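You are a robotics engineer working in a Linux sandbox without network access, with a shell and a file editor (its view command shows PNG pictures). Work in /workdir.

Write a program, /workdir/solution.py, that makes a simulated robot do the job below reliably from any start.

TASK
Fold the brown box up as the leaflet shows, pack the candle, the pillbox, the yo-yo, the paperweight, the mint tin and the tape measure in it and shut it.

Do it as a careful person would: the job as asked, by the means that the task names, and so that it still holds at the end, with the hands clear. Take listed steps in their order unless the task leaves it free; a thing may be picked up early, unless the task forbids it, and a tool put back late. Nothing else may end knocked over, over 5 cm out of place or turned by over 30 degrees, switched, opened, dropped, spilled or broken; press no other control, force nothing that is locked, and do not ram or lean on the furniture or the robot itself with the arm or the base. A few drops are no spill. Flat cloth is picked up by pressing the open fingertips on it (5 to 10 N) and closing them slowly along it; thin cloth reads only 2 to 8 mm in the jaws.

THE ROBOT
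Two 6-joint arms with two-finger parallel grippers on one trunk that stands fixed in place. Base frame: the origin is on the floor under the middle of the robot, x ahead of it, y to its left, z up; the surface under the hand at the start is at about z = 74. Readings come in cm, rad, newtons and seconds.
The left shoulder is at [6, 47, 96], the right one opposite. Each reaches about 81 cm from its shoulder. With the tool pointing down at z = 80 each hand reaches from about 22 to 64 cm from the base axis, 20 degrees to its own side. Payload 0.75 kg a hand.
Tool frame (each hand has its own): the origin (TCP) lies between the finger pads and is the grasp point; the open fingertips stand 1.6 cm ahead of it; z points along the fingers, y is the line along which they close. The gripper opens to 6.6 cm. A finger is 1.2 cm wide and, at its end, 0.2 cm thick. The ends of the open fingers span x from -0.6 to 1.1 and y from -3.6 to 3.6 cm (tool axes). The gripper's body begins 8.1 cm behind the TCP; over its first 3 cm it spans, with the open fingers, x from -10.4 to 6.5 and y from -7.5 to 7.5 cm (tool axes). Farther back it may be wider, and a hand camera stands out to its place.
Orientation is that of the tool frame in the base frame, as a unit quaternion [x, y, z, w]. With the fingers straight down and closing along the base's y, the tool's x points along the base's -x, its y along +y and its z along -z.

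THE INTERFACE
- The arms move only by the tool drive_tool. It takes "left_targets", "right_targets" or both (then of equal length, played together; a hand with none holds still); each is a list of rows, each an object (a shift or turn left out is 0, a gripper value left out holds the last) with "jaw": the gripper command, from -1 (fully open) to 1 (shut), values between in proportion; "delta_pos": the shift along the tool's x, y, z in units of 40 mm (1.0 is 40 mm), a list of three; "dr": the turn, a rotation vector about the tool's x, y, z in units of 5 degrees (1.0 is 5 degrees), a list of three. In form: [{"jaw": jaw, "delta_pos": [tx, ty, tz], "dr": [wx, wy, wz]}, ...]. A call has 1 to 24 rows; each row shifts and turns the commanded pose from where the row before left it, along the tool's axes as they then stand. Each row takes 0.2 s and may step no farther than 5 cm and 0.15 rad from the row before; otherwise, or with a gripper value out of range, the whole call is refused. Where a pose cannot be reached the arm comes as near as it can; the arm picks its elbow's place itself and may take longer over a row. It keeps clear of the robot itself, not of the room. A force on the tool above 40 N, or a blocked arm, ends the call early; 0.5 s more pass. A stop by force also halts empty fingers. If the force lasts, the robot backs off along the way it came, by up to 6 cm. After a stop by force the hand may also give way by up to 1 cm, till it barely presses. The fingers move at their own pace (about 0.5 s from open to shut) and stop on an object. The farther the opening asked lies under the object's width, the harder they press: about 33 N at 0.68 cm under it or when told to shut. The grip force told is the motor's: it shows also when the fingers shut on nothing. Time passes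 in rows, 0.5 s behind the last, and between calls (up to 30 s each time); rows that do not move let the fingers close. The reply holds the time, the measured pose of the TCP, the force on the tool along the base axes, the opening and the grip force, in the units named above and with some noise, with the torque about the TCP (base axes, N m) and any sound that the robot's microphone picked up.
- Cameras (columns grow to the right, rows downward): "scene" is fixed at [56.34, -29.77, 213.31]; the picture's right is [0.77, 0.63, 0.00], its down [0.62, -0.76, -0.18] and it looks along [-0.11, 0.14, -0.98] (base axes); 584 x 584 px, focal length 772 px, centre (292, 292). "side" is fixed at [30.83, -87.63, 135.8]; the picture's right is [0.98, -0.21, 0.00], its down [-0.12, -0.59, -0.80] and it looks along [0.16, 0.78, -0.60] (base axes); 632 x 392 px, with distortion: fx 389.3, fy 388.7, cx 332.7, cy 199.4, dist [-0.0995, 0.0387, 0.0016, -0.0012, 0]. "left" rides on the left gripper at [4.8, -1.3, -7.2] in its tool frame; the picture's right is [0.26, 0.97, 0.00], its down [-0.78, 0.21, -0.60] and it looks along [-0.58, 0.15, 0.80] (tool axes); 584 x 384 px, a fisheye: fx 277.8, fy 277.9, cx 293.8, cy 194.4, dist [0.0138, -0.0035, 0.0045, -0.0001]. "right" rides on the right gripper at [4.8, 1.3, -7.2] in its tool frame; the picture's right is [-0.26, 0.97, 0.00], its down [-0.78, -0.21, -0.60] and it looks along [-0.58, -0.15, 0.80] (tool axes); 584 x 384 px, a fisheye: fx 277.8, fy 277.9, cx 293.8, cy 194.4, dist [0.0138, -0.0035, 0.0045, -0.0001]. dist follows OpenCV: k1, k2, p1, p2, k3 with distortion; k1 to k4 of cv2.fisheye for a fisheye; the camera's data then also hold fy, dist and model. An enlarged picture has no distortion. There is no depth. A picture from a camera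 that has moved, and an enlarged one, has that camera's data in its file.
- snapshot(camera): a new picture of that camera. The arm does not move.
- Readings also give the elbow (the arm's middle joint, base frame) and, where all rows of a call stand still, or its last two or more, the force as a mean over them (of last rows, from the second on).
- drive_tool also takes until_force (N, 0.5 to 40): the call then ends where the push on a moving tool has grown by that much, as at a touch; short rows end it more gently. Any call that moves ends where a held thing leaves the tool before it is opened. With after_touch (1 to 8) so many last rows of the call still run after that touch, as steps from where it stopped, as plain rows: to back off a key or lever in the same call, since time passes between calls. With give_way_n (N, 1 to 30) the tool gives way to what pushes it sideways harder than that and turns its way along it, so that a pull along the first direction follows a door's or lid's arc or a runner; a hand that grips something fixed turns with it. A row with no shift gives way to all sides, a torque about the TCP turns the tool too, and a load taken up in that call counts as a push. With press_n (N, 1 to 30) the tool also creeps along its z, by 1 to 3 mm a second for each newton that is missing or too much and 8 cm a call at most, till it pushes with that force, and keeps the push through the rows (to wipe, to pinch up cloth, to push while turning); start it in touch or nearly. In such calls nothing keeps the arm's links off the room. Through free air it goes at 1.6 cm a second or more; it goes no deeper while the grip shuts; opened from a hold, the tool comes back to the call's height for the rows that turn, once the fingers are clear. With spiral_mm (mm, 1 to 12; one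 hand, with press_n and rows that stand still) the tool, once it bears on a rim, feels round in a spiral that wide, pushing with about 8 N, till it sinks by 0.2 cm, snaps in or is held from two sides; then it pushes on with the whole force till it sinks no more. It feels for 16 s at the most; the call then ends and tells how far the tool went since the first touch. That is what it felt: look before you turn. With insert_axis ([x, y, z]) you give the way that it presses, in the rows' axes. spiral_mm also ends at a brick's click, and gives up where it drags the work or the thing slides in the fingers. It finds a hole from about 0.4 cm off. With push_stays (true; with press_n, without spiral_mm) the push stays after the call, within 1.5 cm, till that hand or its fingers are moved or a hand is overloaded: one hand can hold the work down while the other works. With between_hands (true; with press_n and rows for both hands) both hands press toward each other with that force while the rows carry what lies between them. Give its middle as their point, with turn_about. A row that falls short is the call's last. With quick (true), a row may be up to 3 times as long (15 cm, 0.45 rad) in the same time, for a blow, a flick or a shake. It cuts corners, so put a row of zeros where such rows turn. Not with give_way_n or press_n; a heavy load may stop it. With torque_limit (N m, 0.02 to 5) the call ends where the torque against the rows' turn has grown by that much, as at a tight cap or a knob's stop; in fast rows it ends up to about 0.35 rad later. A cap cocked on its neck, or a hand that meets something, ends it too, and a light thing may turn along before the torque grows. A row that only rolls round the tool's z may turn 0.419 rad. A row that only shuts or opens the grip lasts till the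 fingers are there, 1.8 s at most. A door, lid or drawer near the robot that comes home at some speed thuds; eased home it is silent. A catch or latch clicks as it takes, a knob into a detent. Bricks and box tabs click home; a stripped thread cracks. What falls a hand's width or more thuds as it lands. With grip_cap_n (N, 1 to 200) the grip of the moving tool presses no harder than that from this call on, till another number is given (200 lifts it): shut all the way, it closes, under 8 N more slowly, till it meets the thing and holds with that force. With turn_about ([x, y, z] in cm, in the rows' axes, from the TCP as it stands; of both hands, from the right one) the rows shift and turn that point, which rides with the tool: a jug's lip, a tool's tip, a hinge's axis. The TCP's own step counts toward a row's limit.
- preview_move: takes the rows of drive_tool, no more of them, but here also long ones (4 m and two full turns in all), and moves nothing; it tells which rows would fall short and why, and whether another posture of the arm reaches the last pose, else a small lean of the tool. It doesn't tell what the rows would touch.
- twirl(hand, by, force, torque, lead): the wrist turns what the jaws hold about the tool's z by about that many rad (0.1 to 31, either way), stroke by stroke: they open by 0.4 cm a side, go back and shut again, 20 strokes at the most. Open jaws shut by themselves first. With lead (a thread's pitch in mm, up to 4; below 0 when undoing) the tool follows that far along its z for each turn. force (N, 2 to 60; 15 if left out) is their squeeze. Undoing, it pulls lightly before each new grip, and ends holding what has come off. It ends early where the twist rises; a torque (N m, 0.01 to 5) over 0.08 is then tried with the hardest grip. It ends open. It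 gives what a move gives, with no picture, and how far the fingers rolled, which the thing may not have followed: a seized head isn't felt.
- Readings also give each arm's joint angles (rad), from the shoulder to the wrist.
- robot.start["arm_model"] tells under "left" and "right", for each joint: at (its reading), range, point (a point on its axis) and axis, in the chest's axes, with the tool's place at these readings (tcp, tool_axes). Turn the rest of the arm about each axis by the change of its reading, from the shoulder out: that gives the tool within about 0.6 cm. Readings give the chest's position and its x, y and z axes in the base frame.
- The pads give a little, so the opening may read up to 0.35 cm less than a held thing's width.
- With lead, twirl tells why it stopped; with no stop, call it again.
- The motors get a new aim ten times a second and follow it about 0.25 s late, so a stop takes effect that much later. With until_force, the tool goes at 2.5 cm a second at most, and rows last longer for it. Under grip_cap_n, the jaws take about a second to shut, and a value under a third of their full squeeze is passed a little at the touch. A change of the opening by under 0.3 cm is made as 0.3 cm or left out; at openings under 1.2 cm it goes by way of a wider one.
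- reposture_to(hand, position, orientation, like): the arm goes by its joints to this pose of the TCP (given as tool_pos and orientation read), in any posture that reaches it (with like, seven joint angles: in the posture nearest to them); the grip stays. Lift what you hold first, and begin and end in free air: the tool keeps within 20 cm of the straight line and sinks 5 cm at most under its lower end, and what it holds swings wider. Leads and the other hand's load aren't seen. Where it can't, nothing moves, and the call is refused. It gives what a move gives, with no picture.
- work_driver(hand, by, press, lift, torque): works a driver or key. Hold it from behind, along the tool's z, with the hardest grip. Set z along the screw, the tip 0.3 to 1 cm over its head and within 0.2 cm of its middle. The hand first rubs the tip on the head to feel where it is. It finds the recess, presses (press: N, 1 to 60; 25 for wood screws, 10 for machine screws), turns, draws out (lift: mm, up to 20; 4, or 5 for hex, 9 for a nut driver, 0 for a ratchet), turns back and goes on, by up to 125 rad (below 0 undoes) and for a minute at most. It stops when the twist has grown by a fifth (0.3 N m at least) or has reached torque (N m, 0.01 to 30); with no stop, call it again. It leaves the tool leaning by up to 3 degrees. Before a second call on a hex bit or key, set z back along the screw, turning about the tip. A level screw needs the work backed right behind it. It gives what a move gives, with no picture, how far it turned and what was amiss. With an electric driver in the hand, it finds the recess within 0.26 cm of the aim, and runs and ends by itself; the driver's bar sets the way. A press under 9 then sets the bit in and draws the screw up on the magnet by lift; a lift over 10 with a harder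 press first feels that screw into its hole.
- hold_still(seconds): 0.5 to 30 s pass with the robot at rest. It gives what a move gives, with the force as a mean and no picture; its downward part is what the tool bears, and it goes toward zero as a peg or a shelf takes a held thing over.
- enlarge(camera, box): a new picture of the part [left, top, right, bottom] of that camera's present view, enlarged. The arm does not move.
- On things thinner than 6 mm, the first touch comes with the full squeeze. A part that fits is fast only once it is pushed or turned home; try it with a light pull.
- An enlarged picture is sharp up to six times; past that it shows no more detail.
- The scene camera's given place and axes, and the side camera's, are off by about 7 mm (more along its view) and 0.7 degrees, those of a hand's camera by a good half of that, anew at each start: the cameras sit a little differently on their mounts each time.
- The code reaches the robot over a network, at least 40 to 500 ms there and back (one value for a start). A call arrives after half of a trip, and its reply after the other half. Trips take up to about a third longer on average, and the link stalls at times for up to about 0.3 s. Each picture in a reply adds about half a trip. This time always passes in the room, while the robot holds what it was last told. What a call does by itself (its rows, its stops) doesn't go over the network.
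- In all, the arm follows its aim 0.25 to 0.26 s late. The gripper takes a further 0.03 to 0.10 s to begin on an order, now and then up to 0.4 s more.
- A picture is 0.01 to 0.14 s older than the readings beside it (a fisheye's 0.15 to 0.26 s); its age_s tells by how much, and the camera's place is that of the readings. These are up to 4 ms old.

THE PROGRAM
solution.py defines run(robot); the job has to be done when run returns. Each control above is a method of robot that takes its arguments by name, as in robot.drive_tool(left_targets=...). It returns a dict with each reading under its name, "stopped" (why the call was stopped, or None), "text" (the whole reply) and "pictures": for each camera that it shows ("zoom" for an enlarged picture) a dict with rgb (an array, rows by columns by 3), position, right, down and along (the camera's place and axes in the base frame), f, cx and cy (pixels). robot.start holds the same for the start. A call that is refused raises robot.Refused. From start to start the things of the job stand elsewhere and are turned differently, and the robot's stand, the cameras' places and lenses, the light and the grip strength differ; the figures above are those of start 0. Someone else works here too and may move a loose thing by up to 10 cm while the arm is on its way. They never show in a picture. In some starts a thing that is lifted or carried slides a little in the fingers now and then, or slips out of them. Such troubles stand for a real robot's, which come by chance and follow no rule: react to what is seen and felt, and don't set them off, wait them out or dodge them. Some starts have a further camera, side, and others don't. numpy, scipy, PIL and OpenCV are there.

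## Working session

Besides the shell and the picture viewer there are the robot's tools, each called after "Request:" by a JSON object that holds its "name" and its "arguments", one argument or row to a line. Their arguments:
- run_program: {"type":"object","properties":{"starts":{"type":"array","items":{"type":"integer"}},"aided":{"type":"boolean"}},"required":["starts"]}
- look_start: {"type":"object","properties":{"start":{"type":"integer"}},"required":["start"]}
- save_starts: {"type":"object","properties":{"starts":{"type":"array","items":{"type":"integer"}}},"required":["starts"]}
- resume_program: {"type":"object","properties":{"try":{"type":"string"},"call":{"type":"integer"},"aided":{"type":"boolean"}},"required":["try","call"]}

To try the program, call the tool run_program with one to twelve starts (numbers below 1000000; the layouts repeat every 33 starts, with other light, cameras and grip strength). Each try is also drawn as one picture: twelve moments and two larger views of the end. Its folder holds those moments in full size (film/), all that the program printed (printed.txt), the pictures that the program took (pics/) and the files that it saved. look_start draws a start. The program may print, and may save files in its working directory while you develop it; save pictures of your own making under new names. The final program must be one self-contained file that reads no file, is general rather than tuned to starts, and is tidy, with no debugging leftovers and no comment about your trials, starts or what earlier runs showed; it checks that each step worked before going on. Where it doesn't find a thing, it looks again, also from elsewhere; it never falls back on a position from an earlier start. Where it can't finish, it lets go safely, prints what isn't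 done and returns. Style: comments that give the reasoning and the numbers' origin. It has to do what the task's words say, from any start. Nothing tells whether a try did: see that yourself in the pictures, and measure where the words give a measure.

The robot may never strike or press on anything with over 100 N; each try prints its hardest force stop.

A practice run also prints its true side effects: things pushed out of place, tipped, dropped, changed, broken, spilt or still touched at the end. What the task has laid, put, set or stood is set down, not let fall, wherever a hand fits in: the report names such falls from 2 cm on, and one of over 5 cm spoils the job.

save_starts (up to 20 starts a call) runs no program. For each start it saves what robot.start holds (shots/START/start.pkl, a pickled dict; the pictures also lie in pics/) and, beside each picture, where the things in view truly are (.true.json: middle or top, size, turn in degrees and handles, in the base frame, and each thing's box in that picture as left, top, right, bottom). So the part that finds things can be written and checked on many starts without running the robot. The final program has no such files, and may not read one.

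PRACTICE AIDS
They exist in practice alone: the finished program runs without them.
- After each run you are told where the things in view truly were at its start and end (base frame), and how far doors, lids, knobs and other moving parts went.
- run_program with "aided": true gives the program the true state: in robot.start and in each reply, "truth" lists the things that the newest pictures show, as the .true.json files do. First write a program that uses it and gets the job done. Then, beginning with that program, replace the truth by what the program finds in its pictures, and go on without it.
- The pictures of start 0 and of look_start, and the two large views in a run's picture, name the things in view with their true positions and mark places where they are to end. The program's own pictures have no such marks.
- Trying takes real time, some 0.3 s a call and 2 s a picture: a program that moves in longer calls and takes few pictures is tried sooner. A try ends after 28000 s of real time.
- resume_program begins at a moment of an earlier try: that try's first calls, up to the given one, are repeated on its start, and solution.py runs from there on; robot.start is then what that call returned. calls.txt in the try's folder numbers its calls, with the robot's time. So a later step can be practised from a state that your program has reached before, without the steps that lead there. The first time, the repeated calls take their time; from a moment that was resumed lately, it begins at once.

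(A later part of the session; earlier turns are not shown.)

```bash
cd /workdir; ls; ls w; wc -l w/*.py
```

```text
pics
runs
shots
solution.py
start0
w
blank.png
cal1.py
e1.py
e10.py
e2.py
e3.py
e4.py
e5.py
e6.py
e7.py
e8.py
e9.py
fing.py
fit1.pkl
fit1.py
fr1.py
kin.py
last.sh
lib0.py
lib1.py
m.png
m2.png
map.py
mk.sh
mont.py
outl.py
p1.py
p2.py
p2_front_ok.py
p3.py
rect0.py
t1.py
t2.py
vis0.py
vis1.py
x.py
   33 w/cal1.py
   19 w/e1.py
    8 w/e10.py
   22 w/e2.py
   19 w/e3.py
   21 w/e4.py
   16 w/e5.py
   20 w/e6.py
   18 w/e7.py
    9 w/e8.py
    7 w/e9.py
   13 w/fing.py
   38 w/fit1.py
   15 w/fr1.py
   26 w/kin.py
   45 w/lib0.py
  147 w/lib1.py
   17 w/map.py
   15 w/mont.py
   33 w/outl.py
   78 w/p1.py
  105 w/p2.py
  105 w/p2_front_ok.py
  126 w/p3.py
   15 w/rect0.py
   15 w/t1.py
   18 w/t2.py
   79 w/vis0.py
   23 w/vis1.py
   39 w/x.py
 1144 total
```

```bash
cd /workdir; cat w/kin.py w/lib1.py
```

```text
import numpy as np
from scipy.spatial.transform import Rotation as Rot
def rx(a): c,s=np.cos(a),np.sin(a); return np.array([[1,0,0],[0,c,-s],[0,s,c]])
def ry(a): c,s=np.cos(a),np.sin(a); return np.array([[c,0,s],[0,1,0],[-s,0,c]])
def rz(a): c,s=np.cos(a),np.sin(a); return np.array([[c,-s,0],[s,c,0],[0,0,1]])
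SG={'right':1,'left':-1}
LIM=np.array([[-3.05,3.05],[-1.815,1.2217],[.035,3.1],[-3.05,3.05],[-1.83,2.199],[-3.05,3.05]])
def chain(h,q):
    s=SG[h]; p=np.array([6,-47.*s,96]); R=rz(s*q[0]); P=[p];A=[np.array([0,0,s])]
    P.append(p);A.append(R[:,1]); R=R@ry(q[1]); p=p+R@[6,0,30]
    P.append(p);A.append(R[:,1]); R=R@ry(q[2]); p=p+R@[0,0,30]
    P.append(p);A.append(s*R[:,2]); R=R@rz(s*q[3])
    P.append(p);A.append(R[:,1]); R=R@ry(q[4])
    P.append(p);A.append(s*R[:,2]); R=R@rz(s*q[5]); p=p+R@[0,0,19.97]
    return p,R,np.array(P),np.array(A)
def fk(h,q): return chain(h,q)[:2]
def jac(h,q):
    p,R,P,A=chain(h,q); return np.r_[np.cross(A,p-P).T,A.T]
def ik(h,p,R):
    s=SG[h]; w=p-R[:,2]*19.97-[6,-47.*s,96]; a=np.arctan2(w[1],w[0]); r=np.hypot(w[0],w[1]); d=np.hypot(r,w[2]); L=np.hypot(6,30)
    if d>L+30: return None
    el=np.arccos((d*d-L*L-900)/(2*L*30)); up=np.arctan2(r,w[2])-np.arctan2(30*np.sin(el),L+30*np.cos(el)); o=np.arctan2(6,30)
    q1=up-o; q2=el+o; M=(rz(a)@ry(q1+q2)).T@R
    q4=np.arccos(np.clip(M[2,2],-1,1)); q3=np.arctan2(M[1,2],M[0,2]); q5=np.arctan2(M[2,1],-M[2,0])
    return np.array([s*a,q1,q2,s*q3,q4,s*q5])
def six(q): return np.array(q)[[0,1,3,4,5,6]]
import pickle
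from scipy.optimize import least_squares
np.set_printoptions(precision=2,suppress=True,linewidth=200)
DOWN=np.diag([-1.,1,-1]); V=lambda *a: np.array(a,float)
def rotv(v): return Rot.from_rotvec(v).as_matrix()
def logm(R): return Rot.from_matrix(R).as_rotvec()
def unit(v): v=np.array(v,float); return v/np.linalg.norm(v)
def tool(z,y):
    z=unit(z); y=np.array(y,float); y=unit(y-z*(y@z)); return np.c_[np.cross(y,z),y,z]
def grav(h,q):
    p,R,P,A=chain(h,q); g=np.array([0,0,-9.81])
    masses=[(.8,P[1]+(P[2]-P[1])*.7,1),(.32,P[2]+(P[4]-P[2])*.35,2),(.41,P[2]+(P[4]-P[2])*.85,3),(.12,P[4]+R[:,2]*4.5,4),(.6,P[4]+R@[-1.2,0,9.5],5)]
    return np.array([sum(A[i]@np.cross((c-P[i])/100,m*g) for m,c,j in masses if j>=i) for i in range(6)])
def band(h,q):
    g=grav(h,q)
    mid=V(-.5,-3-2.6*(g[1]-6.6),-1,0,0,0)/1000; half=V(2,12.5,6,4,3,5)/1000
    return mid,half
SOFT=V(6,2.5,2.5,10,14,40)/1000
def reach_ok(h,p,R,m=.05):
    q=ik(h,p,R); return q is not None and (q>LIM[:,0]+m).all() and (q<LIM[:,1]-m).all() and q[2]>.4
class Rob:
    def __init__(s,robot,state=None):
        s.robot=robot; s.r=robot.start; s.log=[]; s.truth={}; s.pics=[]; s.views=[]; s.said=set(); s.push={h:np.zeros(3) for h in SG}
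        s.cmd={h:s.meas(h) for h in SG}; s.jaw={h:None for h in SG}
        s.off={h:np.zeros(6) for h in SG}; s.mount={h:np.zeros(6) for h in SG}; s.box=np.zeros(4); s.way={h:np.zeros(6) for h in SG}; s.bias={h:np.zeros(6) for h in SG}
        s.goal={h:s.pose(h) for h in SG}; s.ncall=0
        if state: s.__dict__.update(state)
        s.see(robot.start)
        for h in SG:
            if s.bias[h].ndim==1: s.bias[h]=np.zeros((2,6))
    def mark(s,name):
        st={k:getattr(s,k) for k in ('cmd','jaw','off','mount','box','way','bias','goal','views','truth','ncall','push')}
        pickle.dump(st,open(f'state_{name}.pkl','wb')); print('MARK',name,s.ncall)
    def see(s,r):
        for x in r.get('truth',[]): s.truth[x['name']]=x
    def meas(s,h): return np.array(s.r[h+'_tool_pos']),Rot.from_quat(s.r[h+'_orientation']).as_matrix()
    def q(s,h): return six(s.r[h+'_joint angles'])
    def pose(s,h):
        q=s.q(h); p,R=fk(h,q+s.off[h]); return p+s.meas(h)[0]-fk(h,q)[0],R
    def Rb(s): return rz(s.box[3])
    def W(s,p,R=None):
        P=s.box[:3]+s.Rb()@np.array(p,float); return P if R is None else (P,s.Rb()@R)
    def B(s,p): return s.Rb().T@(p-s.box[:3])
    def truebox(s):
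        t=s.truth['brown box']; return V(*t['centre'][:2],74,np.radians((t['yaw']+360)%360-180))
    def aims(s,h,poses):
        out=[]; qd=ik(h,*s.goal[h])
        for P,Q,*jaw in poses:
            q=ik(h,P,Q)
            if q is None: raise ValueError(f'{h} cannot reach {P}')
            if qd is not None: s.way[h]=np.clip(s.way[h]+(q-qd)/.002,-1,1)
            qd=q; s.goal[h]=(P,Q); mid,half=band(h,q)
            give=SOFT*(jac(h,q)[:3].T@s.push[h])/100
            s.way[h][1]=np.clip(s.way[h][1]+4*give[1]/half[1],-1,1) if abs(give[1])<half[1]/2 else np.sign(give[1])
            if jaw: s.jaw[h]=jaw[0]
            out.append((*fk(h,q-s.off[h]+mid+half*s.way[h]+s.bias[h].mean(0)+(s.bias[h][1]-s.bias[h][0])/2*s.way[h]+give),s.jaw[h]))
        return out
    def play(s,paths,**kw):
        aims={h:s.aims(h,v) for h,v in paths.items()}; rows={h:[] for h in paths}; k=3 if kw.get('quick') else 1
        for j in range(len(next(iter(aims.values())))):
            n=max(int(max(np.linalg.norm(a[j][0]-s.cmd[h][0])/4.5,np.linalg.norm(logm(s.cmd[h][1].T@a[j][1]))/.148)/k)+1 for h,a in aims.items())
            for h,a in aims.items():
                P,Q,jaw=a[j]; p,R=s.cmd[h]; w=logm(R.T@Q)/n
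                for m in range(n):
                    row={'delta_pos':list((R@rotv(w*m)).T@(P-p)/4/n),'dr':list(w/np.radians(5))}
                    if jaw is not None: row['jaw']=float(jaw)
                    rows[h].append(row)
                s.cmd[h]=(P,Q)
        for i in range(0,len(next(iter(rows.values()))),24):
            s.r=s.robot.drive_tool(**{h+'_targets':v[i:i+24] for h,v in rows.items()},**kw); s.see(s.r); s.ncall+=1
            s.log.append(dict(cmd=dict(s.cmd),goal=dict(s.goal),r={k:v for k,v in s.r.items() if k not in('truth','pictures')}))
            for l in s.r['text'].split('\n'):
                if l.strip() and not l.startswith(('left_','right_','time_s','chest','left joints','right joints')) and l not in s.said: print('  !',l[:230]); s.said.add(l if 'click' not in l and 'thud' not in l else '')
            if 'out of reach' in s.r['text']: raise ValueError('short')
            if s.r['stopped']:
                print('STOP',s.r['stopped'])
                for h in paths: s.cmd[h]=s.meas(h); s.goal[h]=s.pose(h); s.push[h]=np.zeros(3)
                return False
        return True
    def move(s,goals,step=2.5,turn=.09,still=0,**kw):
        n=1
        for h,(P,Q) in goals.items():
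            p,R=s.goal[h]; n=max(n,int(np.ceil(np.linalg.norm(P-p)/step)),int(np.ceil(np.linalg.norm(logm(R.T@Q))/turn)))
        paths={}
        for h,(P,Q) in goals.items():
            p,R=s.goal[h]; w=logm(R.T@Q)
            paths[h]=[(p+(np.array(P)-p)*k/n,R@rotv(w*k/n)) for k in list(range(1,n+1))+[n]*still]
        return s.play(paths,**kw)
    def jmove(s,goals,**kw):
        paths={}; n=1; qs={h:(ik(h,*s.goal[h]),ik(h,*g)) for h,g in goals.items()}
        for a,b in qs.values(): n=max(n,int(np.ceil(abs(b-a)[:3].sum()/.045)),int(np.ceil(abs(b-a).sum()/.11)))
        return s.play({h:[fk(h,a+(b-a)*k/n) for k in range(1,n+1)] for h,(a,b) in qs.items()},**kw)
    def press(s,h,N,n=2):
        F0=s.push[h]; ok=True
        s.push[h]=V(0,0,-N); return s.play({h:[s.goal[h]]*n})
    def bear(s,h,F):
        s.push[h]=V(0,0,-max(F-18,4)); s.play({h:[s.goal[h]]*2}); o=[s.r[h+'_ft_force'][2]]
        for _ in range(3):
            e=F-s.r[h+'_ft_force'][2]
            if e<2.5: break
            s.push[h]=s.push[h]-V(0,0,min(e,15)*.9); s.play({h:[s.goal[h]]*2}); o.append(s.r[h+'_ft_force'][2])
        return f'bear{np.round(o)}:{-s.push[h][2]:.0f}'
    def err(s,h): return s.pose(h)[0]-s.goal[h][0]
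    def settle(s,hands,tol=.08,n=5):
        for _ in range(n):
            todo=[h for h in hands if np.linalg.norm(s.err(h))>tol]
            if not todo: break
            for h in todo:
                e=ik(h,*s.goal[h])-ik(h,*s.pose(h)); big=abs(e)>V(1,1,1,3,3,6)/1000
                rev=big&(np.sign(e)!=np.sign(s.way[h]))
                s.way[h][rev]=np.sign(e[rev])*.6
                s.bias[h][(e>0).astype(int),np.arange(6)]+=np.where(big&~rev,e,0)
            s.play({h:[s.goal[h]] for h in todo})
    def grip(s,h,width,**kw):
        s.jaw[h]=float(np.clip(1-2*width/6.6,-1,1)); s.play({h:[s.goal[h]]*3},**kw)
    def pic(s,cam,box=None,tag=''):
        r=s.robot.snapshot(camera=cam) if box is None else s.robot.enlarge(camera=cam,box=[int(b) for b in box])
        s.see(r); p=r['pictures'][cam if box is None else 'zoom']; s.ncall+=1
        s.pics.append(dict(cam=cam,tag=tag,p=p,box=s.box.copy(),off=dict(s.off),mount=dict(s.mount),r={k:v for k,v in s.r.items() if k not in('truth','pictures')},truth=dict(s.truth)))
        if tag: cv2.imwrite(f'p{len(s.pics):02d}_{tag}.png',p['rgb'][...,::-1])
        return p
    def zoom(s,cam,P,cm=12,tag='z'):
        c=Cam(s.cams[cam]); uv=c.project(P); r=max(cm/2*c.f/np.linalg.norm(P-c.pos),20); h,w=c.img.shape[:2]
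        return s.pic(cam,[max(0,uv[0]-r*w/h),max(0,uv[1]-r),min(w,uv[0]+r*w/h),min(h,uv[1]+r)],tag)
    def save(s): pickle.dump(dict(log=s.log,pics=s.pics),open('log.pkl','wb'))
    def angles(s): return {n[10:].replace('right ','-').replace('left ','+'):x['now'] for n,x in s.truth.items() if 'now' in x and abs(x['now'])>.5}
    def tell(s,tag,h):
        t=s.truth['brown box']
        print(tag,'goal',s.B(s.goal[h][0]),'err',s.Rb().T@s.err(h),'F',s.r[h+'_ft_force'],'w',s.r[h+'_width'],s.r[h+'_finger_force'],s.angles(),t['centre'],t['yaw'],t.get('tilt'))
    # calibration
    def campose(s,h,q,cp,cR,off,mount):
        p0,R0=fk(h,q); p,R=fk(h,q+off); return p+R@(R0.T@(cp-p0)+mount[:3]),R@rotv(mount[3:])@R0.T@cR
    def look_flat(s,h):
        cam=Cam(s.pic(h)); q=s.q(h); pos,R=s.campose(h,q,cam.pos,cam.R,s.off[h],s.mount[h])
        pos,R,n,med,C=fit_flat(cam,s.B(pos),s.Rb().T@R)
        if n>60 and med<.4: s.views.append((h,q,cam.pos,cam.R,pos,R,np.linalg.cholesky(np.linalg.inv(C+np.diag([.06**2]*3+[.004**2]*3))).T))
        return n,med
    def calibrate(s):
        b0=s.box.copy()
        def unpack(x): return {'right':x[:6],'left':x[6:12]},{'right':x[12:18],'left':x[18:24]},x[24:]
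        def res(x):
            off,mount,box=unpack(x); Rb=rz(box[3]); o=[]
            for h,q,cp,cR,pos,R,Wt in s.views:
                p,Q=s.campose(h,q,cp,cR,off[h],mount[h]); o.append(Wt@np.r_[Rb.T@(p-box[:3])-pos,logm(Rb.T@Q@R.T)])
            return np.r_[np.ravel(o),x[:12]/np.tile([.015,.015,.015,.04,.04,.04],2),x[12:24]/np.tile([.7,.7,.7,.01,.01,.01],2),(box-b0)/[2,2,.02,.05]]
        r=least_squares(res,np.r_[s.off['right'],s.off['left'],s.mount['right'],s.mount['left'],s.box]); s.off,s.mount,s.box=unpack(r.x)
        return np.sqrt(np.mean(r.fun[:-28]**2))
```

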